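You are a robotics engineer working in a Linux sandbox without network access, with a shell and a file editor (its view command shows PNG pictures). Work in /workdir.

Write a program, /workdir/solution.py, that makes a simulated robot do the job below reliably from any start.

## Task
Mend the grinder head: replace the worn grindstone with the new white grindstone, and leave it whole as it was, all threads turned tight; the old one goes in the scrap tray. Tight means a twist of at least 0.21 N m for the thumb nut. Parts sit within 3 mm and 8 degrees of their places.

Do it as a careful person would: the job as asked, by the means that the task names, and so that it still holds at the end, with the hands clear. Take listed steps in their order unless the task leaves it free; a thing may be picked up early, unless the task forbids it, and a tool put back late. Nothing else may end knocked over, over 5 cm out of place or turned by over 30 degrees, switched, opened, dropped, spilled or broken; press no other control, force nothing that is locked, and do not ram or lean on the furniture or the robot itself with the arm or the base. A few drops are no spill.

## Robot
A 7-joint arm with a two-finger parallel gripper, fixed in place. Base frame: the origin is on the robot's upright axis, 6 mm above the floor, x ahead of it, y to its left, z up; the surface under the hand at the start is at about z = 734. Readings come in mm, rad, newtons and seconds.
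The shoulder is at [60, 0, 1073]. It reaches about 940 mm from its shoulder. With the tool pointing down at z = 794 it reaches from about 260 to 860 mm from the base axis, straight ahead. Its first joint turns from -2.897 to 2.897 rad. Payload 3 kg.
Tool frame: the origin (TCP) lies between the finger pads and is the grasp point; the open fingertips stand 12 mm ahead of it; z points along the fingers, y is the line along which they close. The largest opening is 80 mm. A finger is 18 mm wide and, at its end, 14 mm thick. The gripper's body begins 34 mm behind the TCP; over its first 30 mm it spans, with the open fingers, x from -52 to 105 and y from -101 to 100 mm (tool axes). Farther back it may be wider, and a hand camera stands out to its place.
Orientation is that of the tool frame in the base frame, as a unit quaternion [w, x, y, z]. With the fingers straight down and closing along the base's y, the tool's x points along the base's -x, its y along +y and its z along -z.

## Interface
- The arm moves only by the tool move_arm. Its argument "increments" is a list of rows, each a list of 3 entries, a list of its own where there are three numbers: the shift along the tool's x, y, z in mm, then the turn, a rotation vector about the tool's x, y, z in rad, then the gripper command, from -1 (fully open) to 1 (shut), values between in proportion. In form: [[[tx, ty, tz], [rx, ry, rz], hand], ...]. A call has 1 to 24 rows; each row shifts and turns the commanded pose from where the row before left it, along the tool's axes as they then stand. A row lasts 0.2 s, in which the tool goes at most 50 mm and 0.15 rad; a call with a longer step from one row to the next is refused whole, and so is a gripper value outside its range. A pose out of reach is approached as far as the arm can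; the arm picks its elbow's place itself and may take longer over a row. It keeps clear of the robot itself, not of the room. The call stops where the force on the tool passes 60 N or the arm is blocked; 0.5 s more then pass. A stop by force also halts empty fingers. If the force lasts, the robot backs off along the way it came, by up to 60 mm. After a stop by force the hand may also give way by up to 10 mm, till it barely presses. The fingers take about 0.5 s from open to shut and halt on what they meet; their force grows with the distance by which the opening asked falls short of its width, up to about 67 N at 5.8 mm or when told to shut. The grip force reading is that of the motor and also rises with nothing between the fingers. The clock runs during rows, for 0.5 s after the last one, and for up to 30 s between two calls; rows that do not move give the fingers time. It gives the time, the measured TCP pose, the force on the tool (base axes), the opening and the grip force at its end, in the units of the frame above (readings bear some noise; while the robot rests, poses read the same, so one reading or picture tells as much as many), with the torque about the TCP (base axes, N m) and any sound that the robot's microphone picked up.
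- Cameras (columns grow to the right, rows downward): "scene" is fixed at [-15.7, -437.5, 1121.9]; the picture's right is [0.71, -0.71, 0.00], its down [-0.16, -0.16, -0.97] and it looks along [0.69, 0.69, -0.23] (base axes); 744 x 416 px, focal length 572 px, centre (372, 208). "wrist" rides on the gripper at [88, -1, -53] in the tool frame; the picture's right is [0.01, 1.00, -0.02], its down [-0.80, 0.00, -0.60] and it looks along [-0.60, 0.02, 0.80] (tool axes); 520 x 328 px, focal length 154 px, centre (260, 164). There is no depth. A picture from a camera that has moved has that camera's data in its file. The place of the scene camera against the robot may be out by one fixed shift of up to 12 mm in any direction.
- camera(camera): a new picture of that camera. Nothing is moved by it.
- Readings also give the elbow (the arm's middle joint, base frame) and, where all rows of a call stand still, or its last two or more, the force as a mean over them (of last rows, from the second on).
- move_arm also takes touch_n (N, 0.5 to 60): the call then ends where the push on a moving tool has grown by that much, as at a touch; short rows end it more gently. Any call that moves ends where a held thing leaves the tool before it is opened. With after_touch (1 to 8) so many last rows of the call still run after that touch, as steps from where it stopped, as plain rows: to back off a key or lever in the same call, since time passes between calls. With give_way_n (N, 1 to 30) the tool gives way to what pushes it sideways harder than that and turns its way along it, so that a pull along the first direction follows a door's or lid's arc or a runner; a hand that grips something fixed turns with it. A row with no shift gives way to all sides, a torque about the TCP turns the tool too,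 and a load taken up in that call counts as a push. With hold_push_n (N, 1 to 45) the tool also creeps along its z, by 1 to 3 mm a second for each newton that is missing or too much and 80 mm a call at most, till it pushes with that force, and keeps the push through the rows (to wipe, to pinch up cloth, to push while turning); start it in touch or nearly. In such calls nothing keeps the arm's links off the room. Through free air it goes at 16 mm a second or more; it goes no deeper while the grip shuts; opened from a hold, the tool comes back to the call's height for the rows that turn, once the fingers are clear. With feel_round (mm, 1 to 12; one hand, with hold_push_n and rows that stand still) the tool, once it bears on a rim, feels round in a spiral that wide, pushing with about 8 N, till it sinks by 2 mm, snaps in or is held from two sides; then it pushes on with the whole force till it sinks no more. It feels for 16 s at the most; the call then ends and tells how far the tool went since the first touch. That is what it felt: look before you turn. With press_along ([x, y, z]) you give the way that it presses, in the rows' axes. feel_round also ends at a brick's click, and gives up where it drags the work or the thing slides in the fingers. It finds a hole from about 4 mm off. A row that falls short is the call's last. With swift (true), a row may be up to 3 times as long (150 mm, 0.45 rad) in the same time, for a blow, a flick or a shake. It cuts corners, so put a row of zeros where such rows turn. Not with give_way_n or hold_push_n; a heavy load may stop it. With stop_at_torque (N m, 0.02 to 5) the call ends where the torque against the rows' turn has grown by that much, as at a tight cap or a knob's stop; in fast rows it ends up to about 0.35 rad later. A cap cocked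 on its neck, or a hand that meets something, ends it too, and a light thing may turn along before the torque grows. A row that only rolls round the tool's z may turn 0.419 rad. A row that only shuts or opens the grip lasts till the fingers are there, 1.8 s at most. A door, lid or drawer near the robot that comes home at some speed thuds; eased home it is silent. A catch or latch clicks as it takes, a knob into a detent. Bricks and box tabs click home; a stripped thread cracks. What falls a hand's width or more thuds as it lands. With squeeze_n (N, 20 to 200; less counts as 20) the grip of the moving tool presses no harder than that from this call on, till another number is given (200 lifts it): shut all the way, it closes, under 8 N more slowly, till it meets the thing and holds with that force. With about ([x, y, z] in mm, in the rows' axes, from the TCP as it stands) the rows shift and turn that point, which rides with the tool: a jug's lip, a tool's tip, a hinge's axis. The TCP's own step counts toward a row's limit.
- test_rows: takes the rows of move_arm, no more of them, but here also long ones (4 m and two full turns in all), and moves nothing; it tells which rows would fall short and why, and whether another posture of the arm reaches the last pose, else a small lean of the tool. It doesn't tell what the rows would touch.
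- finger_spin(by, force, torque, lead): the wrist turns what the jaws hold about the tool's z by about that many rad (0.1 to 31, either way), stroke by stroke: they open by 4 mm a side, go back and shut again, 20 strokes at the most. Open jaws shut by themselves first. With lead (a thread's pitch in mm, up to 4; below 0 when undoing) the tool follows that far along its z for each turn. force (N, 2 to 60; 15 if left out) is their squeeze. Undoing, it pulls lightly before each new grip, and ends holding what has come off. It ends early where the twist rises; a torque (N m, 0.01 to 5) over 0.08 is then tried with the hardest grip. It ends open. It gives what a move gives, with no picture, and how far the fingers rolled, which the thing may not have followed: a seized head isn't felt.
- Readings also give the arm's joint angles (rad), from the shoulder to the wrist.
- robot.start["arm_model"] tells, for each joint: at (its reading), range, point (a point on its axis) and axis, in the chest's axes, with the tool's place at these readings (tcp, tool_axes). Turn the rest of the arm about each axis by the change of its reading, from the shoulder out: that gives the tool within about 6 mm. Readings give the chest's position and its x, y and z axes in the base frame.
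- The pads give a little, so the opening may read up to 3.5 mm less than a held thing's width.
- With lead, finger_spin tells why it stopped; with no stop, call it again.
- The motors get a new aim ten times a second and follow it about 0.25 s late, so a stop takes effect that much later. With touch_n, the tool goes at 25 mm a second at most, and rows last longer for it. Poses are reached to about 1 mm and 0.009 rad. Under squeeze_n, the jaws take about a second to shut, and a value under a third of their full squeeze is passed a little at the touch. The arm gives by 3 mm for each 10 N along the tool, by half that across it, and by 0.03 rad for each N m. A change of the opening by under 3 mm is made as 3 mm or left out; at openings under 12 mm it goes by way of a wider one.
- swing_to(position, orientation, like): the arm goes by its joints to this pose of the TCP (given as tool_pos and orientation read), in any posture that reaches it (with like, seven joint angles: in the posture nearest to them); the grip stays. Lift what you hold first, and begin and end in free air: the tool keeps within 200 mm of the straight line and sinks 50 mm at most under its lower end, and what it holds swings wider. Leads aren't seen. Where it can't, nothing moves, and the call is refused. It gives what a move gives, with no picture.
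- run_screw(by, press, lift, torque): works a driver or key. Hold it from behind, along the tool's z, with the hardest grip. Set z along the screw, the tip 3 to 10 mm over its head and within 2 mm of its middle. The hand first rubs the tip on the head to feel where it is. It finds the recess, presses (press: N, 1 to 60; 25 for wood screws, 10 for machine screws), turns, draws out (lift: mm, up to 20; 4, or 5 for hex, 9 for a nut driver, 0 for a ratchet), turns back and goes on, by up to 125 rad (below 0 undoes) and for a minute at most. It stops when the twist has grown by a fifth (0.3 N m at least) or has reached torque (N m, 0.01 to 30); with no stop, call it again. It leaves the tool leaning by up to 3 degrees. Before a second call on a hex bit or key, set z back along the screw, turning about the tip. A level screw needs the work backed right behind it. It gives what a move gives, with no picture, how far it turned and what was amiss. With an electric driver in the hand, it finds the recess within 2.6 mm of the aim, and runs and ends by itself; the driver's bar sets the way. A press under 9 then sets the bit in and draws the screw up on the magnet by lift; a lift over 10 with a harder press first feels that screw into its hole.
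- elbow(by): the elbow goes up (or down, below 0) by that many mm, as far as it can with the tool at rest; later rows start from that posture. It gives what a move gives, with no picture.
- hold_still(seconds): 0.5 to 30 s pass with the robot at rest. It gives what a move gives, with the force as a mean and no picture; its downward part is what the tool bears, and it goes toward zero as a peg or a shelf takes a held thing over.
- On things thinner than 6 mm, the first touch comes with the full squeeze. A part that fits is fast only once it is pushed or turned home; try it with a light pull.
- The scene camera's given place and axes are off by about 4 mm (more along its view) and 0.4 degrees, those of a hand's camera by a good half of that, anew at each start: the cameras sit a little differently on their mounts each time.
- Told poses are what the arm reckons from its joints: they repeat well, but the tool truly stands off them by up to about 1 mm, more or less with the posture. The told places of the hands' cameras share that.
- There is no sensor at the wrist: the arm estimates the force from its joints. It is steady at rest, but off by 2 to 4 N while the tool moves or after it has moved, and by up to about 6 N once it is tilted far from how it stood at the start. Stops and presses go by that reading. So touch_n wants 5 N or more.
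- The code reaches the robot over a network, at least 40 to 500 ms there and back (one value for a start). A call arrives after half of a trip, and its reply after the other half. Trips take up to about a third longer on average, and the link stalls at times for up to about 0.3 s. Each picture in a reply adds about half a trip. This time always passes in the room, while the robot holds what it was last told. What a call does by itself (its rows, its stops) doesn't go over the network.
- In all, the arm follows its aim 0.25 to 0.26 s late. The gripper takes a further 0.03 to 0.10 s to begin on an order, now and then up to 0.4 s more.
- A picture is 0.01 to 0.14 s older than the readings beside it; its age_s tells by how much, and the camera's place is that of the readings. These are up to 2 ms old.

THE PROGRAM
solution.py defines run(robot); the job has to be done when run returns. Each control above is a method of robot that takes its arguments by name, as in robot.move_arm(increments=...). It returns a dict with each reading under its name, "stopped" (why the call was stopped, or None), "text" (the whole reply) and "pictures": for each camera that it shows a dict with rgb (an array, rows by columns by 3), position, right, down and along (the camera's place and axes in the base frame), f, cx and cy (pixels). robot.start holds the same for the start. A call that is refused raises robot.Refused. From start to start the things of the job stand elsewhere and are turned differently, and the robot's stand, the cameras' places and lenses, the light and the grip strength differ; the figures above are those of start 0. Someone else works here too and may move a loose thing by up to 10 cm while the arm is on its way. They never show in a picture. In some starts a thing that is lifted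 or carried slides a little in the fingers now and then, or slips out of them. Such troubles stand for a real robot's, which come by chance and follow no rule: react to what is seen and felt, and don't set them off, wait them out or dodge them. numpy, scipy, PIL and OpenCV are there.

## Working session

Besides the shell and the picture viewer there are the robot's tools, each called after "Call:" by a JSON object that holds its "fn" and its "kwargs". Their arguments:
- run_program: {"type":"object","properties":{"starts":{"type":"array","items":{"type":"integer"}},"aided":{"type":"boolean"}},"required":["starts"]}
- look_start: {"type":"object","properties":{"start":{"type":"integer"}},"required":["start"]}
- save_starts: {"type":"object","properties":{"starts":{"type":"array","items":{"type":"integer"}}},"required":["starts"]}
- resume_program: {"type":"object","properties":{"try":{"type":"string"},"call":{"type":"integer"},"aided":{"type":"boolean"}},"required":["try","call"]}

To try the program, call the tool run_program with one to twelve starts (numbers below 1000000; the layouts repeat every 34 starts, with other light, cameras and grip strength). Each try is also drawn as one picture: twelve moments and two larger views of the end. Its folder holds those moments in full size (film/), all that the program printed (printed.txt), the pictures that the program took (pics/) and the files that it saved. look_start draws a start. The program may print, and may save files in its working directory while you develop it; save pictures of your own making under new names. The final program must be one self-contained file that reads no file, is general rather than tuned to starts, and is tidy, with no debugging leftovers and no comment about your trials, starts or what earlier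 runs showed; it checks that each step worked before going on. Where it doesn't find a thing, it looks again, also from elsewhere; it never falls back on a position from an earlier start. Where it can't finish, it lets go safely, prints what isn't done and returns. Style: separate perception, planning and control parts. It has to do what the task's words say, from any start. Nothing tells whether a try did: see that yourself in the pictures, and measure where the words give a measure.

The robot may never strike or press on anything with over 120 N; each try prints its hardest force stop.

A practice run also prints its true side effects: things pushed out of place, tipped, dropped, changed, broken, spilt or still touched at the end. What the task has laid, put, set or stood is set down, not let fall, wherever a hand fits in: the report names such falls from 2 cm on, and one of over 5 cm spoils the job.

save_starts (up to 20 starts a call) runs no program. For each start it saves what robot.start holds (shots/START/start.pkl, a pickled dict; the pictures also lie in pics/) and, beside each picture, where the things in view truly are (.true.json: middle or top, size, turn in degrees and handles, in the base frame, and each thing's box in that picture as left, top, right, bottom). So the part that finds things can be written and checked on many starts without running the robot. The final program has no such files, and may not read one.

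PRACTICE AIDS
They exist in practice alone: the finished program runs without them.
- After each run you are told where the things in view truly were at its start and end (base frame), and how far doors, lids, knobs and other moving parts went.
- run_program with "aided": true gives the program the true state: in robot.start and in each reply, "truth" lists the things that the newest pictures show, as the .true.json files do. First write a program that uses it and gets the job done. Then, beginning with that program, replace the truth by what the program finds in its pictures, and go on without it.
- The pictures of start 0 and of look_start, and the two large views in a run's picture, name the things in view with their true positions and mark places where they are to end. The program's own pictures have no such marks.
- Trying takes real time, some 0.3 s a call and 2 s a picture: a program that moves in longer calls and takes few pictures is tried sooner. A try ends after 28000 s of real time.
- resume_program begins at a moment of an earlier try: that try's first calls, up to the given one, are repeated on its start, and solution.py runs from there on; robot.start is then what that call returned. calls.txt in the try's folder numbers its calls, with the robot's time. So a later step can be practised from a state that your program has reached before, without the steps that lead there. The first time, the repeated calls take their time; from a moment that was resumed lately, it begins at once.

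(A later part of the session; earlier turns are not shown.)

```bash
cd /workdir && ls && wc -l src/*.py && cat dev/build.sh && cat src/a_geometry.py src/b_parts.py
```

```text
dev
pics
runs
shots
solution.py
src
src_old
src_v2
start0
  240 src/a_geometry.py
  184 src/b_parts.py
  407 src/c_view.py
  422 src/d_plan.py
  141 src/e_control.py
  572 src/f_job.py
 1966 total
#!/bin/sh
cd /workdir
cat src/a_geometry.py src/b_parts.py src/c_view.py src/d_plan.py src/e_control.py src/f_job.py "$@" > solution.py
python3 -c "import ast;ast.parse(open('solution.py').read())" && wc -l solution.py
"""Mends the grinder head: strips it, scraps the worn stone, fits the new one, closes it.

Lengths are in mm, angles in rad, poses are 4 x 4 matrices in the base frame.
The file has five parts: geometry, perception, planning, control and the job itself.
"""
from contextlib import suppress
from copy import copy
from dataclasses import dataclass, replace

import cv2
import numpy as np
from scipy import ndimage
from scipy.spatial.distance import cdist
from scipy.spatial.transform import Rotation


class Setback(Exception):
    """A step did not work out."""


# ======================================================================================
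# Geometry
# ======================================================================================

UP = np.array([0.0, 0.0, 1.0])
FINGERTIP = 12.0                 # how far the fingertips stand ahead of the TCP
FULL_GAP = 80.0


def wrap(angle, period=2 * np.pi):
    """The equivalent angle that is nearest to zero."""
    return (angle + period / 2) % period - period / 2


def unit(vectors):
    return vectors / (np.linalg.norm(vectors, axis=-1, keepdims=True) + 1e-12)


def heading(angle):
    return np.array([np.cos(angle), np.sin(angle), 0.0])


def at_height(point, z):
    return np.array([point[0], point[1], z], float)


def apart(a, b):
    """Level distance between two points."""
    return float(np.hypot(a[0] - b[0], a[1] - b[1]))


def passes_at(start, end, point):
    """How near a level way from start to end comes to a point."""
    way = end[:2] - start[:2]
    share = np.clip((point[:2] - start[:2]) @ way / (way @ way + 1e-9), 0, 1)
    return apart(start[:2] + share * way, point)


def pose(position=(0, 0, 0), turn=(0, 0, 0)):
    """A pose from a position and a rotation vector or matrix."""
    result = np.eye(4)
    turn = np.asarray(turn, float)
    result[:3, :3] = turn if turn.ndim == 2 else Rotation.from_rotvec(turn).as_matrix()
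    result[:3, 3] = position
    return result


def upright(position, yaw=0.0):
    return pose(position, (0, 0, yaw))


def hand_pose(position, yaw, lean=0.0):
    """The tool pointing down, its camera looking towards yaw, its tip leant that way."""
    return upright(position, yaw) @ pose(turn=(0, np.pi - lean, 0))


def inverse(a):
    return pose(-a[:3, :3].T @ a[:3, 3], a[:3, :3].T)


def transform(a, points):
    return np.asarray(points, float) @ a[:3, :3].T + a[:3, 3]


def shifted(a, by):
    return pose(a[:3, 3] + by, a[:3, :3])


def lifted_to(a, z):
    return pose(at_height(a[:3, 3], z), a[:3, :3])


def turn_between(a, b):
    """Rotation vector, in the axes of a, that turns a into b."""
    return Rotation.from_matrix(a[:3, :3].T @ b[:3, :3]).as_rotvec()


def turn_onto(a, b):
    """Rotation vector of the shortest turn from one direction to another."""
    axis = np.cross(a, b)
    sine = np.linalg.norm(axis)
    return axis * np.arctan2(sine, np.dot(a, b)) / (sine + 1e-12)


def yaw_of(a):
    """Heading of a part or of the hand, taken from its y axis, which leaning keeps level."""
    return float(np.arctan2(-a[0, 1], a[1, 1]))


def tilt_of(a):
    return float(np.arccos(np.clip(a[2, 2], -1, 1)))


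def turned_about(a, point, turn):
    """A pose after a turn about a point, both given in the base frame."""
    return pose(point, turn) @ shifted(a, -np.asarray(point))


def spun(a, count):
    """So many poses that differ from a by even turns about its own z axis."""
    return [a @ upright((0, 0, 0), 2 * np.pi * k / count) for k in range(count)]


def all_tilts(step):
    """Poses whose z axes point every way, about a step apart."""
    return [turn @ pose(turn=(tilt, 0, 0)) for tilt in np.linspace(0, np.pi, int(np.pi / step) + 1)
            for turn in spun(np.eye(4), int(2 * np.pi * np.sin(tilt) / step) + 1)]


def circle(radius, z, count):
    a = 2 * np.pi * np.arange(count) / count
    return np.column_stack([radius * np.cos(a), radius * np.sin(a), np.full(count, z)])


def level_grid(half_width, step):
    """Level offsets that fill a disc."""
    line = np.arange(-(half_width // step), half_width // step + 1) * step
    x, y = (v.ravel() for v in np.meshgrid(line, line))
    return np.column_stack([x, y, np.zeros_like(x)])[np.hypot(x, y) <= half_width + step / 2]


class Shape:
    """The edges by which a thing is recognised, and the upright cylinders that hide them.

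    An edge with a girth is the middle line of something round, of which the two flanks show.
    """

    SPACING = 2.5

    def __init__(self):
        self.points = np.zeros((0, 3))
        self.tangents = np.zeros((0, 3))
        self.girths = np.zeros(0)
        self.solids = []

    def _add(self, points, tangents, girth=0.0):
        self.points = np.vstack([self.points, points])
        self.tangents = np.vstack([self.tangents, unit(tangents)])
        self.girths = np.append(self.girths, girth * np.ones(len(points)))
        return self

    def arc(self, radius, z, x=0.0, middle=0.0, span=2 * np.pi):
        count = max(int(span * 3), int(radius * span / self.SPACING))
        a = middle + span * ((np.arange(count) + 0.5) / count - 0.5)
        return self._add(
            np.column_stack([x + radius * np.cos(a), radius * np.sin(a), z + 0 * a]),
            np.column_stack([-np.sin(a), np.cos(a), 0 * a]))

    def line(self, start, end, spacing=SPACING, girth=0.0):
        start, way = np.array(start, float), np.subtract(end, start)
        count = max(4, int(np.linalg.norm(way) / spacing))
        share = (np.arange(count) + 1) / (count + 1)
        return self._add(start + np.outer(share, way), np.tile(way, (count, 1)), girth)

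    def helix(self, radius, bottom, top, turns, girth):
        span = 2 * np.pi * turns
        a = np.linspace(0, span, int(abs(span) * radius / self.SPACING))
        climb = (top - bottom) / span
        return self._add(
            np.column_stack([radius * np.cos(a), radius * np.sin(a), bottom + climb * a]),
            np.column_stack([-np.sin(a), np.cos(a), climb / radius + 0 * a]), girth)

    def polygon(self, sides, radius, z, first_corner, spacing=SPACING):
        corners = [radius * heading(first_corner + 2 * np.pi * k / sides) + z * UP
                   for k in range(sides + 1)]
        for start, end in zip(corners, corners[1:]):
            self.line(start, end, spacing)
        return self

    def solid(self, radius, bottom, top, x=0.0, y=0.0):
        self.solids.append((x, y, radius, bottom, top))
        return self

    def flanks(self, radius, bottom, top):
        return self.line(bottom * UP, top * UP, girth=radius)

    def include(self, other, z=0.0):
        """Adds another shape that stands at a height."""
        self.solids += [(x, y, r, low + z, high + z) for x, y, r, low, high in other.solids]
        return self._add(other.points + z * UP, other.tangents, other.girths)

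    @property
    def hull(self):
        """Points on the rims of the cylinders."""
        return np.vstack([circle(radius, z, 24) + (x, y, 0)
                          for x, y, radius, *ends in self.solids for z in ends])

    @property
    def core(self):
        """Points well within the cylinders."""
        return np.vstack([circle(0.7 * radius, bottom + share * (top - bottom), 5) + (x, y, 0)
                          for x, y, radius, bottom, top in self.solids for share in (0.15, 0.85)])

    def seen_from(self, eye):
        """Edge points and tangents that are in sight of an eye given in the shape's frame."""
        aside = np.cross(self.tangents, eye - self.points)
        nearness = self.girths / (np.linalg.norm(aside, axis=1) + 1e-9)
        sharp, rounded = nearness == 0, (nearness > 0) & (nearness < 2 / 3)
        along, aside = self.tangents[rounded], unit(aside[rounded]) * self.girths[rounded, None]
        middles = self.points[rounded] + np.cross(aside, along) * nearness[rounded, None]
        aside *= np.sqrt(1 - nearness[rounded, None] ** 2)
        points = np.vstack([self.points[sharp], middles - aside, middles + aside])
        shown = ~self.hides(points, eye)
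        return points[shown], np.vstack([self.tangents[sharp], along, along])[shown]

    def hides(self, points, eye, margin=-0.4):
        ray = eye - points
        rise = np.where(np.abs(ray[:, 2]) < 1e-6, 1e-6, ray[:, 2])
        run = np.sum(ray[:, :2] ** 2, axis=1) + 1e-9
        hidden = np.zeros(len(points), bool)
        for x, y, radius, bottom, top in self.solids:
            ends = (np.array([[bottom - margin], [top + margin]]) - points[:, 2]) / rise
            enter, leave = np.clip(np.sort(ends, axis=0), 0, 1)
            offset = points[:, :2] - (x, y)
            nearest = np.clip(-np.sum(offset * ray[:, :2], axis=1) / run, enter, leave)
            miss = np.linalg.norm(offset + nearest[:, None] * ray[:, :2], axis=1)
            hidden |= (leave > enter) & (miss < radius + margin)
        return hidden


# ======================================================================================
# The grinder's parts, at scale 1, with x along the line through the two studs
# ======================================================================================

STUD_OFFSET = 70.85
STUD_TOP = 100.6
SHAFT_TOP = 114.0
FLANGE_RADIUS = 51.6
EAR_RADIUS = 11.2
EAR_NECK = 10.2
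TRAY_FLOOR = 4.0


def red(rgb):
    return np.clip(((rgb[..., 0] - rgb[..., 1:].max(-1)) / (rgb.sum(-1) + 30) - 0.17) / 0.1, 0, 1)


def greenness(rgb):
    return np.log((rgb[..., 1] + 6) / (rgb[..., 0] + 6))


def blue(rgb):
    return np.clip(((rgb[..., 2] - rgb[..., 0]) / (rgb.sum(-1) + 30) - 0.08) / 0.08, 0, 1)


def bright(rgb):
    return np.log(rgb.min(-1) + 10)


def dark(rgb):
    return -np.log(rgb.max(-1) + 10)


@dataclass(frozen=True)
class Patch:
    """A level ring on a thing that has more of some tint than a wider circle round it."""
    tint: object
    inner: float
    outer: float
    around: float
    z: float


@dataclass(frozen=True, eq=False)
class Handle:
    """Where a part that has fallen over can be gripped; the jaws close along the y of a pose."""
    poses: list
    width: float
    hinges: bool = False         # the part swivels easily in such a grip


@dataclass(frozen=True, eq=False)
class Kind:
    shape: Shape                 # what shows of it when it stands upright
    radius: float
    height: float
    symmetry: int = 1            # in so many ways round it looks and fits the same
    patch: Patch = None
    seat: float = 0.0            # height of its foot over the table when it is mounted
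    entry: float = 0.0           # height of the shaft or studs that it slides over
    width: float = 0.0           # where it is gripped
    grip: tuple = (0.0, 0.0)     # TCP over its foot: a height that scales, and a fixed offset
    fallen: Shape = None         # what shows of it when it may lie in any way
    handles: tuple = ()
    reversible: bool = False     # it is the same from either end


def flange_outline(z):
    """The edge of the round flange with two pierced ears that the cover and the plate share."""
    shape = Shape()
    a, b = np.arcsin(EAR_NECK / FLANGE_RADIUS), np.arcsin(EAR_NECK / EAR_RADIUS)
    for side in (-1, 1):
        x = side * STUD_OFFSET
        shape.arc(FLANGE_RADIUS, z, middle=side * np.pi / 2, span=np.pi - 2 * a)
        shape.arc(EAR_RADIUS, z, x, middle=np.pi * (side < 0), span=2 * np.pi - 2 * b)
        shape.arc(3.8, z, x)
        for y in (-EAR_NECK, EAR_NECK):
            shape.line((side * FLANGE_RADIUS * np.cos(a), y, z),
                       (x - side * EAR_RADIUS * np.cos(b), y, z))
    return shape


def flange_shape(top):
    shape = flange_outline(top).solid(FLANGE_RADIUS, top - 7, top)
    for side in (-1, 1):
        shape.solid(EAR_RADIUS, top - 7, top, side * STUD_OFFSET)
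        shape.solid(EAR_NECK, top - 7, top, side * 56)
    return shape


def cover_shape():
    shape = flange_shape(7.3).arc(28.2, 49.7).arc(24.7, 49.7)
    return shape.flanks(28.2, 7.3, 49.7).solid(28.2, 7.3, 49.7)


def plate_shape():
    return flange_shape(12.7).arc(24.3, 30).arc(17.6, 30).solid(24.3, 12.7, 30).solid(40, 0, 5.7)


def auger_core():
    shape = Shape().polygon(6, 6.7, 34.6, np.pi / 2, 1)
    return shape.arc(9.8, 34.6).arc(9.8, 0).solid(9.8, 0, 34.6)


def nut_shape():
    shape = Shape().polygon(8, 14.5, 21.2, 0).polygon(8, 14.5, 7, 0).arc(3.3, 21.2)
    return shape.solid(13.8, 7, 21.2).solid(7.5, 0, 7)


def stone_shape(furrows=()):
    shape = Shape().arc(40.5, 11.3).arc(11.9, 28.8).polygon(6, 6.6, 28.8, np.pi / 2)
    for turn in spun(pose((0, 0, 11.3)), 6):
        for y, start, end in furrows:
            for bank in (y - 0.8, y + 0.8):
                shape.line(*transform(turn, [(start, bank, 0), (end, bank, 0)]), spacing=5)
    return shape.solid(40.5, 0, 11.3).solid(11.9, 11.3, 28.8)


def body_shape():
    """What stays bolted to the table: foot plate, bowl, spout, lugs, studs and shaft."""
    shape = Shape()
    corners = [(95.3 * x, 61.3 * y, 6.7) for x, y in ((1, 1), (-1, 1), (-1, -1), (1, -1))]
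    for k in range(4):
        shape.line(corners[k - 1], corners[k])
    shape.solid(40, 0, 44).solid(FLANGE_RADIUS, 44, 70.7).solid(6, 70.7, SHAFT_TOP)
    shape.solid(9, 28, 66, y=-80).solid(9, 48, 66, y=-62)
    for side in (-1, 1):
        shape.solid(14, 56, 70.7, side * 72).solid(12, 56, 70.7, side * 56)
        shape.solid(3.7, 70.7, STUD_TOP, side * STUD_OFFSET)
    return shape


def ears(z):
    return Handle([pose((side * STUD_OFFSET, 0, z)) for side in (-1, 1)], 2 * EAR_RADIUS, True)


def chords(offset):
    """Across the rim of a stone, so far off its middle that the jaws get round it."""
    return Handle([turn @ pose((offset, 0, 5.6)) for turn in spun(np.eye(4), 12)], 70, True)


def ends(height):
    return Handle([pose(height / 2 * UP, (np.pi / 2, 0, 0))], height)


COVER = Kind(
    cover_shape(), radius=82, height=49.7, symmetry=2, patch=Patch(red, 30, 46, 90, 7.3),
    seat=78.4, entry=SHAFT_TOP + 3, width=56.3, grip=(49.7, -14),
    fallen=cover_shape().include(flange_outline(0)).arc(24.7, 0), handles=(ears(3.7),))
PLATE = Kind(
    plate_shape(), radius=82, height=30, symmetry=2, patch=Patch(dark, 0, 14, 21, 30),
    seat=65.7, entry=SHAFT_TOP + 3, width=47.6, grip=(12.7, 14),
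    fallen=plate_shape().include(flange_outline(5.7)).arc(40, 0).arc(17.6, 0),
    handles=(ears(9.2),))
AUGER = Kind(
    auger_core().solid(13.5, 4, 30.6), radius=14, height=34.6, symmetry=6,
    patch=Patch(dark, 0, 4.5, 8.7, 34.6),
    seat=82.3, entry=SHAFT_TOP, width=28.3, grip=(34.6, -9),
    fallen=auger_core().polygon(6, 6.7, 0, np.pi / 2, 1).helix(12.3, 3, 31.6, 2.5, 1.5),
    handles=(ends(34.6),), reversible=True)
WHITE_STONE = Kind(
    stone_shape([(0, 14, 38.6), (5.8, 15.7, 38.2), (11.6, 19, 36.5), (17.4, 22.7, 33.9)]),
    radius=40.5, height=28.8, symmetry=6, patch=Patch(bright, 20, 36, 56, 11.3),
    seat=53.7, entry=SHAFT_TOP, width=24.1, grip=(60.3, -32),
    fallen=stone_shape().arc(40.5, 0).polygon(6, 6.6, 0, np.pi / 2, 1),
    handles=(chords(30), chords(34), chords(38)))
DISTANT_STONE = replace(WHITE_STONE, shape=stone_shape())
WORN_STONE = replace(DISTANT_STONE, patch=Patch(dark, 0, 4.5, 9.3, 28.8))
NUT = Kind(
    nut_shape(), radius=15, height=21.2, symmetry=8, patch=Patch(dark, 0, 12, 32, 14),
    seat=85.7, entry=STUD_TOP, width=28.8, grip=(21.2, -6),
    fallen=nut_shape().arc(7.5, 0).arc(3.3, 0).flanks(7.5, 0, 7).flanks(14, 7, 21.2),
    handles=(ends(21.2),))
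TRAY = Kind(
    Shape().polygon(4, 90, 30, np.pi / 4).polygon(4, 86, 1, np.pi / 4),
    radius=92, height=32, symmetry=4, patch=Patch(blue, 20, 52, 105, 18))

BODY = body_shape()
HEAD = Kind(
    body_shape().include(COVER.shape, z=COVER.seat)
    .solid(15, 86, 110, STUD_OFFSET).solid(15, 86, 110, -STUD_OFFSET),
    radius=100, height=COVER.seat + COVER.height)
```

```bash
cd /workdir && cat src/c_view.py
```

```text
# ======================================================================================
# Perception
# ======================================================================================

MOUNT_PLAY = (2.0, 2.0, 3.5, 0.006, 0.006, 0.006)     # of the wrist camera on its bracket
ON_TABLE = (2.0, 2.0, 0, 0, 0, 0.1)                   # the freedom of a part that stands


def sample(image, pixels):
    """Interpolated values of an image with channels; zero outside it."""
    flat = np.nan_to_num(pixels.reshape(-1, 2)).T[::-1]
    values = [ndimage.map_coordinates(image[..., k], flat, order=1)
              for k in range(image.shape[2])]
    return np.stack(values, axis=-1).reshape(pixels.shape[:-1] + (image.shape[2],))


def nearest_values(image, pixels):
    column = np.clip(np.rint(pixels[..., 0]), 0, image.shape[1] - 1).astype(int)
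    row = np.clip(np.rint(pixels[..., 1]), 0, image.shape[0] - 1).astype(int)
    return image[row, column]


def agreement(edges, pixels, normals):
    """Near 1 where a picture has a clear edge with that normal, near 0 where it has none."""
    found, nx, ny = nearest_values(edges, pixels), normals[..., 0], normals[..., 1]
    return found[..., 0] * (nx * nx - ny * ny) + found[..., 1] * 2 * nx * ny


class View:
    """One picture, with its camera and, for the wrist camera, the hand that shows in it."""

    def __init__(self, picture, tool, gap=FULL_GAP):
        axes = np.column_stack([picture["right"], picture["down"], picture["along"]])
        self.camera = self.told = pose(picture["position"], Rotation.from_matrix(axes).as_matrix())
        self.focal = picture["f"]
        self.centre = np.array([picture["cx"], picture["cy"]]) - 0.5
        self.tool, self.gap = tool, gap
        self.screens = []        # shape, pose and scale of things that may hide others
        self.colour = cv2.GaussianBlur(np.asarray(picture["rgb"], np.float32), (0, 0), 0.7)
        dx = cv2.Sobel(self.colour, cv2.CV_32F, 1, 0, scale=1 / 8)
        dy = cv2.Sobel(self.colour, cv2.CV_32F, 0, 1, scale=1 / 8)
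        xx, yy, xy = (dx * dx).sum(2), (dy * dy).sum(2), (dx * dy).sum(2)
        self.grain = float(np.percentile(xx + yy, 25)) * 8 + 1.0
        self.slopes = np.dstack([dx, dy])
        # The direction of each edge as a doubled angle, of unit length where it is clear.
        self.edges = np.dstack([xx - yy, 2 * xy]) / (xx + yy + 2 * self.grain)[..., None]

    def on(self, mount):
        """The same view with its camera as it truly sits on its bracket."""
        view = copy(self)
        view.camera = self.told @ mount
        return view

    @property
    def eye(self):
        return self.camera[:3, 3]

    def pixel_size(self, point):
        return max(1.0, (point - self.eye) @ self.camera[:3, 2]) / self.focal

    def project(self, points, camera=None):
        camera = self.camera if camera is None else camera
        local = (points - camera[:3, 3]) @ camera[:3, :3]
        return self.centre + self.focal * local[..., :2] / np.maximum(local[..., 2:], 1.0)

    def project_edges(self, points, tangents):
        """Pixels of edge points, and the unit normals of the edges there."""
        pixels = self.project(points)
        along = unit(self.project(points + 0.2 * tangents) - pixels)
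        return pixels, np.stack([-along[..., 1], along[..., 0]], axis=-1)

    def colour_at(self, points):
        return sample(self.colour, self.project(points))

    def shows(self, points, margin=-1.0):
        """Which points are within the picture and behind neither the hand nor a screen."""
        pixels = self.project(points)
        size = np.array(self.colour.shape[1::-1])
        shown = np.all((pixels > 3) & (pixels < size - 4), axis=-1)
        to_tool = inverse(self.tool)
        eye = transform(to_tool, self.eye)
        ray = transform(to_tool, points) - eye + 1e-9
        for low, high in self._hand_boxes():
            a, b = (np.array(low) - eye) / ray, (np.array(high) - eye) / ray
            enter, leave = np.minimum(a, b).max(-1), np.maximum(a, b).min(-1)
            shown &= ~((enter < leave) & (enter < 1) & (leave > 0))
        for shape, place, scale in self.screens:
            local, eye = (transform(inverse(place), p) / scale for p in (points, self.eye))
            shown &= ~shape.hides(local.reshape(-1, 3), eye, margin).reshape(shown.shape)
        return shown

    def _hand_boxes(self):
        half = self.gap / 2
        boxes = [((-35, -105, -120), (33, 105, -34))]
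        for side in (-1, 1):
            boxes.append(((-10, side * (half - 1), -10), (11, side * (half + 16), 13)))
            boxes.append(((-11, side * (half + 5), -40), (12, side * (half + 27), -8)))
        return boxes

    def outline(self, shape, place, scale):
        """The edges of a shape at a pose that this picture shows, in the shape's frame."""
        points, tangents = shape.seen_from(transform(inverse(place), self.eye) / scale)
        shown = self.shows(transform(place, points * scale))
        return points[shown], tangents[shown]

    def nearest_edges(self, pixels, normals, reach):
        """For each point, the offset along its normal to the likeliest edge, and a weight."""
        step = 0.5
        offsets = np.arange(-reach - step, reach + 1.5 * step, step)
        slopes = sample(self.slopes, pixels[:, None] + offsets[:, None] * normals[:, None])
        nx, ny = normals[:, 0, None, None], normals[:, 1, None, None]
        across = np.sum((slopes[..., :3] * nx + slopes[..., 3:] * ny) ** 2, axis=2)
        total = np.sum(slopes ** 2, axis=2)
        clear = (np.clip(2 * across - total, 0, None) / (total + self.grain))[:, 1:-1]
        strength = np.sqrt(across)
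        before, here, after = strength[:, :-2], strength[:, 1:-1], strength[:, 2:]
        peak = (here >= before) & (here > after)
        merit = peak * clear * np.sqrt(here) * np.exp(-(offsets[1:-1] / reach) ** 2)
        best = np.arange(len(pixels)), merit.argmax(1)
        bend = np.minimum(before[best] - 2 * here[best] + after[best], -1e-6)
        fine = np.clip(0.5 * (before[best] - after[best]) / bend, -0.5, 0.5)
        return offsets[1:-1][best[1]] + step * fine, (peak * clear)[best]


@dataclass
class Sighting:
    place: np.ndarray
    scale: float
    quality: float               # share of the expected edges that the pictures show
    mount: np.ndarray = None     # how the camera truly sits against its assumed pose


def best_of(sightings):
    return max(sightings, key=lambda sighting: sighting.quality)


def fit_shape(views, shape, guess, scale, freedom, frame=None, scale_freedom=0.0,
              mount_freedom=(0,) * 6, reaches=(3, 2.5, 2, 2, 1.5, 1.5)):
    """Moves a shape from a guessed pose till its edges lie on those of the pictures.

    freedom tells how far it may be off along and about the axes of frame (or its own);
    mount_freedom tells the same for the camera on its bracket.
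    """
    frame = guess if frame is None else frame
    within = inverse(frame) @ guess
    spread = np.concatenate([freedom, [scale_freedom], mount_freedom])
    free = np.flatnonzero(spread)

    def unpack(state):
        v = np.zeros(len(spread))
        v[free] = state * spread[free]
        return frame @ pose(v[:3], v[3:6]) @ within, scale * (1 + v[6]), pose(v[7:10], v[10:])

    state, quality = np.zeros(len(free)), 0.0
    for reach in reaches:
        trials = [unpack(state + nudge) for nudge in [0, *(1e-3 * np.eye(len(free)))]]
        place, size, _ = trials[0]
        matrix, pull, matches = np.eye(len(free)), -state, []
        for view in views:
            points, tangents = view.outline(shape, place, size)
            if len(points) < 8:
                continue
            _, normals = view.project_edges(transform(place, points * size),
                                            tangents @ place[:3, :3].T)
            pixels, *nudged = [view.project(transform(p, points * s), view.camera @ mount)
                               for p, s, mount in trials]
            jacobian = np.sum((nudged - pixels) * normals, axis=2).T / 1e-3
            offset, clear = view.nearest_edges(pixels, normals, reach)
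            weight = 2 * clear / (1 + (offset / (0.35 * reach)) ** 2)
            matrix = matrix + jacobian.T @ (weight[:, None] * jacobian)
            pull = pull + jacobian.T @ (weight * offset)
            matches.append(clear * np.exp(-offset ** 2))
        if not matches:
            return Sighting(guess, scale, 0.0)
        state = state + np.linalg.solve(matrix, pull)
        quality = float(np.concatenate(matches).mean())
    place, size, mount = unpack(state)
    return Sighting(place, size, quality, mount)


def best_places(views, shape, scale, places, shifts, step, tint=None):
    """Each place after the shift at which the views show it best, by its edges and any tint.

    The best come first.
    """
    blurs = [max(0.7, 0.5 * step / view.pixel_size(places[0][:3, 3])) for view in views]
    maps = [cv2.GaussianBlur(view.edges, (0, 0), blur) for view, blur in zip(views, blurs)]
    tinted = [tint(view.colour) for view in views if tint]
    ranking = []
    for place in places:
        scores, count = np.zeros(len(shifts)), 8
        for view, edges in zip(views, maps):
            points, tangents = view.outline(shape, place, scale)
            points = transform(place, points * scale)
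            _, normals = view.project_edges(points, tangents @ place[:3, :3].T)
            scores += agreement(edges, view.project(points + shifts[:, None]), normals).sum(1)
            count += len(points)
        scores /= count
        for view, image in zip(views, tinted):
            core = transform(place, shape.core * scale) + shifts[:, None]
            scores += 0.5 * nearest_values(image, view.project(core)).mean(1) / len(views)
        ranking.append((-scores.max(), shifted(place, shifts[scores.argmax()])))
    return [place for _, place in sorted(ranking, key=lambda entry: entry[0])]


def tint_contrast(view, tint, inside, outside, spots, evenness=0.0):
    """For each spot, how much more of a tint the inside points show than the outside ones."""
    tinted = tint(view.colour)[..., None]
    contrast = np.zeros(len(spots))
    for offsets, sign in ((inside, 1), (outside, -1)):
        points = spots[:, None] + offsets
        shown = view.shows(points)
        share = shown / np.maximum(shown.sum(1, keepdims=True), 1)
        values = sample(tinted, view.project(points))[..., 0]
        mean = np.sum(values * share, axis=1)
        spread = np.sqrt(np.sum((values - mean[:, None]) ** 2 * share, axis=1))
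        contrast += np.where(shown.mean(1) > 0.4, sign * mean - evenness * spread, np.nan)
    return contrast


def peaks(spots, scores, least, spacing, count):
    """The best-scoring spots that lie well apart."""
    scores, found = np.nan_to_num(scores), []
    while len(found) < count and scores.max() > least:
        found.append(spots[scores.argmax()])
        scores[np.linalg.norm(spots - found[-1], axis=1) < spacing] = 0
    return found


def likely_spots(view, kind, scale, near, radius):
    """The few spots round a point where a thing's patch of colour seems to be."""
    patch = kind.patch
    inside = np.vstack([circle(r, patch.z, 12) for r in np.linspace(patch.inner, patch.outer, 3)])
    outside = circle(patch.around, patch.z, 20)
    spots = near + level_grid(radius, max(patch.outer / 8, radius / 120, 1.5))
    contrast = tint_contrast(view, patch.tint, inside * scale, outside * scale, spots, 0.5)
    return peaks(spots, contrast, 0.1, max(patch.around, 25), 8)


def sightings(view, kind, scale, near, radius, yaws=None, sizes=(1.0,)):
    """Fits of a thing that stands upright round a point, the best first."""
    low, high = (0, 2 * np.pi / kind.symmetry) if yaws is None else yaws
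    found = []
    for spot in likely_spots(view, kind, scale, near, radius):
        step = max(view.pixel_size(spot), kind.radius / 35)
        turns = [upright(spot, yaw) for yaw in np.arange(low, high, 1.5 * step / kind.radius)]
        shifts = level_grid(min(0.3 * kind.patch.around, 18) + 2 * step, step)
        for size in sizes:
            guess = best_places([view], kind.shape, scale * size, turns, shifts, step)[0]
            found.append(fit_shape([view], kind.shape, guess, scale * size, (4, 4, 0, 0, 0, 0.1),
                                   scale_freedom=0.03 * (len(sizes) > 1)))
    return sorted(found, key=lambda sighting: -sighting.quality)


def head_spots(views, shoulder, table_z):
    """Spots within the arm's reach that look like the red head from afar, the best first."""
    spots = at_height(shoulder, table_z) + level_grid(950, 10)
    spots = spots[np.linalg.norm(spots[:, :2] - shoulder[:2], axis=1) > 300]
    inside = np.vstack([circle(58, 7, 10), circle(40, 86, 10), circle(22, 105, 5),
                        circle(22, 122, 5)])
    outside = np.vstack([circle(135, 0, 16), circle(110, 70, 8), circle(80, 130, 8)])
    contrasts = np.array([tint_contrast(view, red, inside, outside, spots) for view in views])
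    contrast = np.nansum(contrasts, axis=0) / (np.isfinite(contrasts).sum(0) + 0.5)
    return peaks(spots, contrast, 0.2, 200, 3)


def head_near(view, spot, radius, yaws):
    """The best fit of the head round a spot, at about one of these headings."""
    turns, shifts = [upright(spot, yaw) for yaw in yaws], level_grid(radius, 4)
    return best_of(
        fit_shape([view], HEAD.shape, guess, scale, (4, 4, 0, 0, 0, 0.1), scale_freedom=0.03)
        for scale in (0.96, 1.0, 1.04)
        for guess in best_places([view], HEAD.shape, scale, turns, shifts, 4)[:3])


def head_in_depth(views, rough):
    """The head from views at two distances, trying several heights for the table under it."""
    views = [view.on(np.eye(4)) for view in views]
    guesses = (head_near(views[-1], rough.place[:3, 3] + rise * UP, 40, [yaw_of(rough.place)])
               for rise in np.arange(-24, 25, 8))
    return best_of(fit_shape(views, HEAD.shape, seen.place, seen.scale, (6, 6, 6, 0, 0, 0.05),
                             scale_freedom=0.03, mount_freedom=MOUNT_PLAY) for seen in guesses)


def refit_head(views, place, scale, height_freedom=0.0, scale_freedom=0.0):
    """A close fit of the head, and with it of the camera's mount."""
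    views = [view.on(np.eye(4)) for view in views]
    return fit_shape(views, HEAD.shape, place, scale, (5, 5, height_freedom, 0, 0, 0.05), None,
                     scale_freedom, MOUNT_PLAY, reaches=(6, 5, 4, 4, 3, 3, 2, 2, 1.5, 1.5))


class TableMap:
    """How much bare table there is round each cell of a grid."""

    CELL = 5

    def __init__(self, view, centre):
        line = np.arange(-500, 501, self.CELL)
        x, y = np.meshgrid(line, line)
        self.cells = centre + np.dstack([x, y, 0 * x])
        shown = view.shows(self.cells)
        tone = np.log(view.colour_at(self.cells) + 10)
        tone -= np.median(tone[shown & (np.hypot(x, y) < 200)], axis=0)
        shade = tone.mean(-1)
        hue = np.linalg.norm(cv2.blur(tone - shade[..., None], (3, 3)), axis=-1)
        steep = np.linalg.norm(np.gradient(cv2.blur(tone, (3, 3)), axis=(0, 1)), axis=(0, 3))
        plain = shown & (hue < 0.12) & (np.abs(shade) < 0.6) & (steep < 0.09)
        regions, _ = ndimage.label(ndimage.binary_opening(plain, iterations=2))
        bare = regions == np.bincount(regions[regions > 0], minlength=2)[1:].argmax() + 1
        self.room = ndimage.distance_transform_edt(np.pad(bare, 1))[1:-1, 1:-1] * self.CELL
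        self.greenness = np.median(greenness(view.colour_at(self.cells[bare])))

    def pale(self, rgb):
        """Near 1 for the colours of metal, stone and black plastic, near 0 for what they lie on."""
        return np.clip((self.greenness - greenness(rgb) - 0.08) / 0.08, 0, 1) * (1 - red(rgb))

    def tint_of(self, kind):
        return red if kind is COVER else self.pale

    def distance(self, point):
        return np.linalg.norm(self.cells[..., :2] - point[:2], axis=-1)

    def block(self, spot):
        self.room = np.minimum(self.room, self.distance(spot) - 30)

    def changed_spots(self, before, now, kind):
        """Where a part of this kind may have come to lie between two like pictures."""
        cells = self.cells + 12 * UP
        shown = before.shows(cells) & now.shows(cells, margin=3)
        change = np.log(now.colour_at(cells) + 10) - np.log(before.colour_at(cells) + 10)
        change -= np.median(change[shown], axis=0)
        shade = change.mean(-1)
        hue = np.linalg.norm(change - shade[..., None], axis=-1)
        changed = shown & ((hue > 0.1) | (np.abs(shade) > 0.45))
        share = cv2.GaussianBlur(changed * self.tint_of(kind)(now.colour_at(cells)), (0, 0),
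                                 0.6 * min(kind.radius, 50) / self.CELL)
        return peaks(self.cells.reshape(-1, 3), share.ravel(), 0.3, max(kind.radius, 40), 12)


def turned_by_bore(views, place, scale):
    """The auger's pose, turned so that it matches the dark corners of its six-sided bore."""
    ring = np.vstack([circle(radius, AUGER.height, 120) for radius in (5.65, 6.15, 6.65)])
    wave = np.exp(6j * np.arctan2(ring[:, 1], ring[:, 0]))
    total = sum(view.colour_at(transform(place, ring * scale)).sum(1) @ wave for view in views)
    return place @ upright((0, 0, 0), np.angle(total) / 6)


def refit(views, kind, scale, guess, freedom, frame=None):
    """A close fit of a part whose pose is known to a few millimetres."""
    seen = fit_shape(views, kind.shape, guess, scale, freedom, frame,
                     reaches=(4, 3, 3, 2, 2, 2, 1.5, 1.5))
    if kind is AUGER:
        seen.place = turned_by_bore(views, seen.place, scale)
    return seen


def standing_place(views, kind, scale, guess):
    """A close fit of a part on the table; its quality is that in the last of the views."""
    rises = np.outer(np.arange(-3, 3.1, 0.5), UP)
    guess = best_places(views[-1:], kind.shape, scale, [guess], rises, 0.5)[0]
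    seen = refit(views, kind, scale, guess, (2, 2, 1.5, 0, 0, 0.1))
    seen.quality = fit_shape(views[-1:], kind.shape, seen.place, scale, ON_TABLE, reaches=(1.5,)).quality
    return seen


def carried_place(view, kind, scale, guess):
    """Where a part hangs between the jaws, in which it may have sunk, swung or turned."""
    tool, freedom = view.tool, (0.5, 0.2, 3, 0, 0.04, 0.05)
    turns = np.arange(0, 0.2, 2.2 / kind.radius)
    places = [tool @ pose(turn=(0, swing, turn)) @ inverse(tool) @ guess
              for swing in np.linspace(-0.24, 0.24, 9) for turn in np.union1d(-turns, turns)]
    slides = np.array([x * tool[:3, 0] + z * tool[:3, 2]
                       for x in (-3, 0, 3) for z in np.arange(-6, 15)])
    slid = best_places([view], kind.shape, scale, places, slides, 1)[0]
    kept, moved = (refit([view], kind, scale, start, freedom, tool) for start in (guess, slid))
    return moved if moved.quality > kept.quality + 0.05 else kept


def rested(hull, place, floor):
    """A pose raised or lowered till the lowest point of a hull is on the floor."""
    return shifted(place, (floor - transform(place, hull)[:, 2].min()) * UP)


def search_step(kind):
    return min(5.0, kind.radius / 6)


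def fallen_place(views, kind, scale, tint, spots):
    """The best fit of a part that rests in any way on one of these spots."""
    shape, hull, middle = kind.fallen, kind.shape.hull * scale, pose(kind.height * scale / 2 * UP)
    step, spot = search_step(kind), spots.mean(0)
    places = [rested(hull, pose(spot) @ tilt @ inverse(middle), spot[2])
              for tilt in all_tilts(0.24)]
    nudges = np.vstack([level_grid(7, step / 2) + rise * UP for rise in (-3, 0, 3)])
    fits = []
    for rough in best_places(views, shape, scale, places, spots - spot, step, tint)[:10]:
        turns = spun(rough, int(4 * kind.radius / step) | 1)
        guess = best_places(views, shape, scale, turns, nudges, step / 2, tint)[0]
        fit = fit_shape(views, shape, guess, scale, (3, 3, 3, 0.15, 0.15, 0.15), guess @ middle,
                        reaches=(3, 3, 2, 2, 2, 1.5, 1.5))
        core = transform(fit.place, shape.core * scale)
        tinted = np.concatenate([tint(view.colour_at(core[view.shows(core)])) for view in views])
        fit.quality *= min(1.0, 1.25 * tinted.sum() / max(len(tinted), len(core)))
        fits.append(fit)
    return best_of(fits)
```

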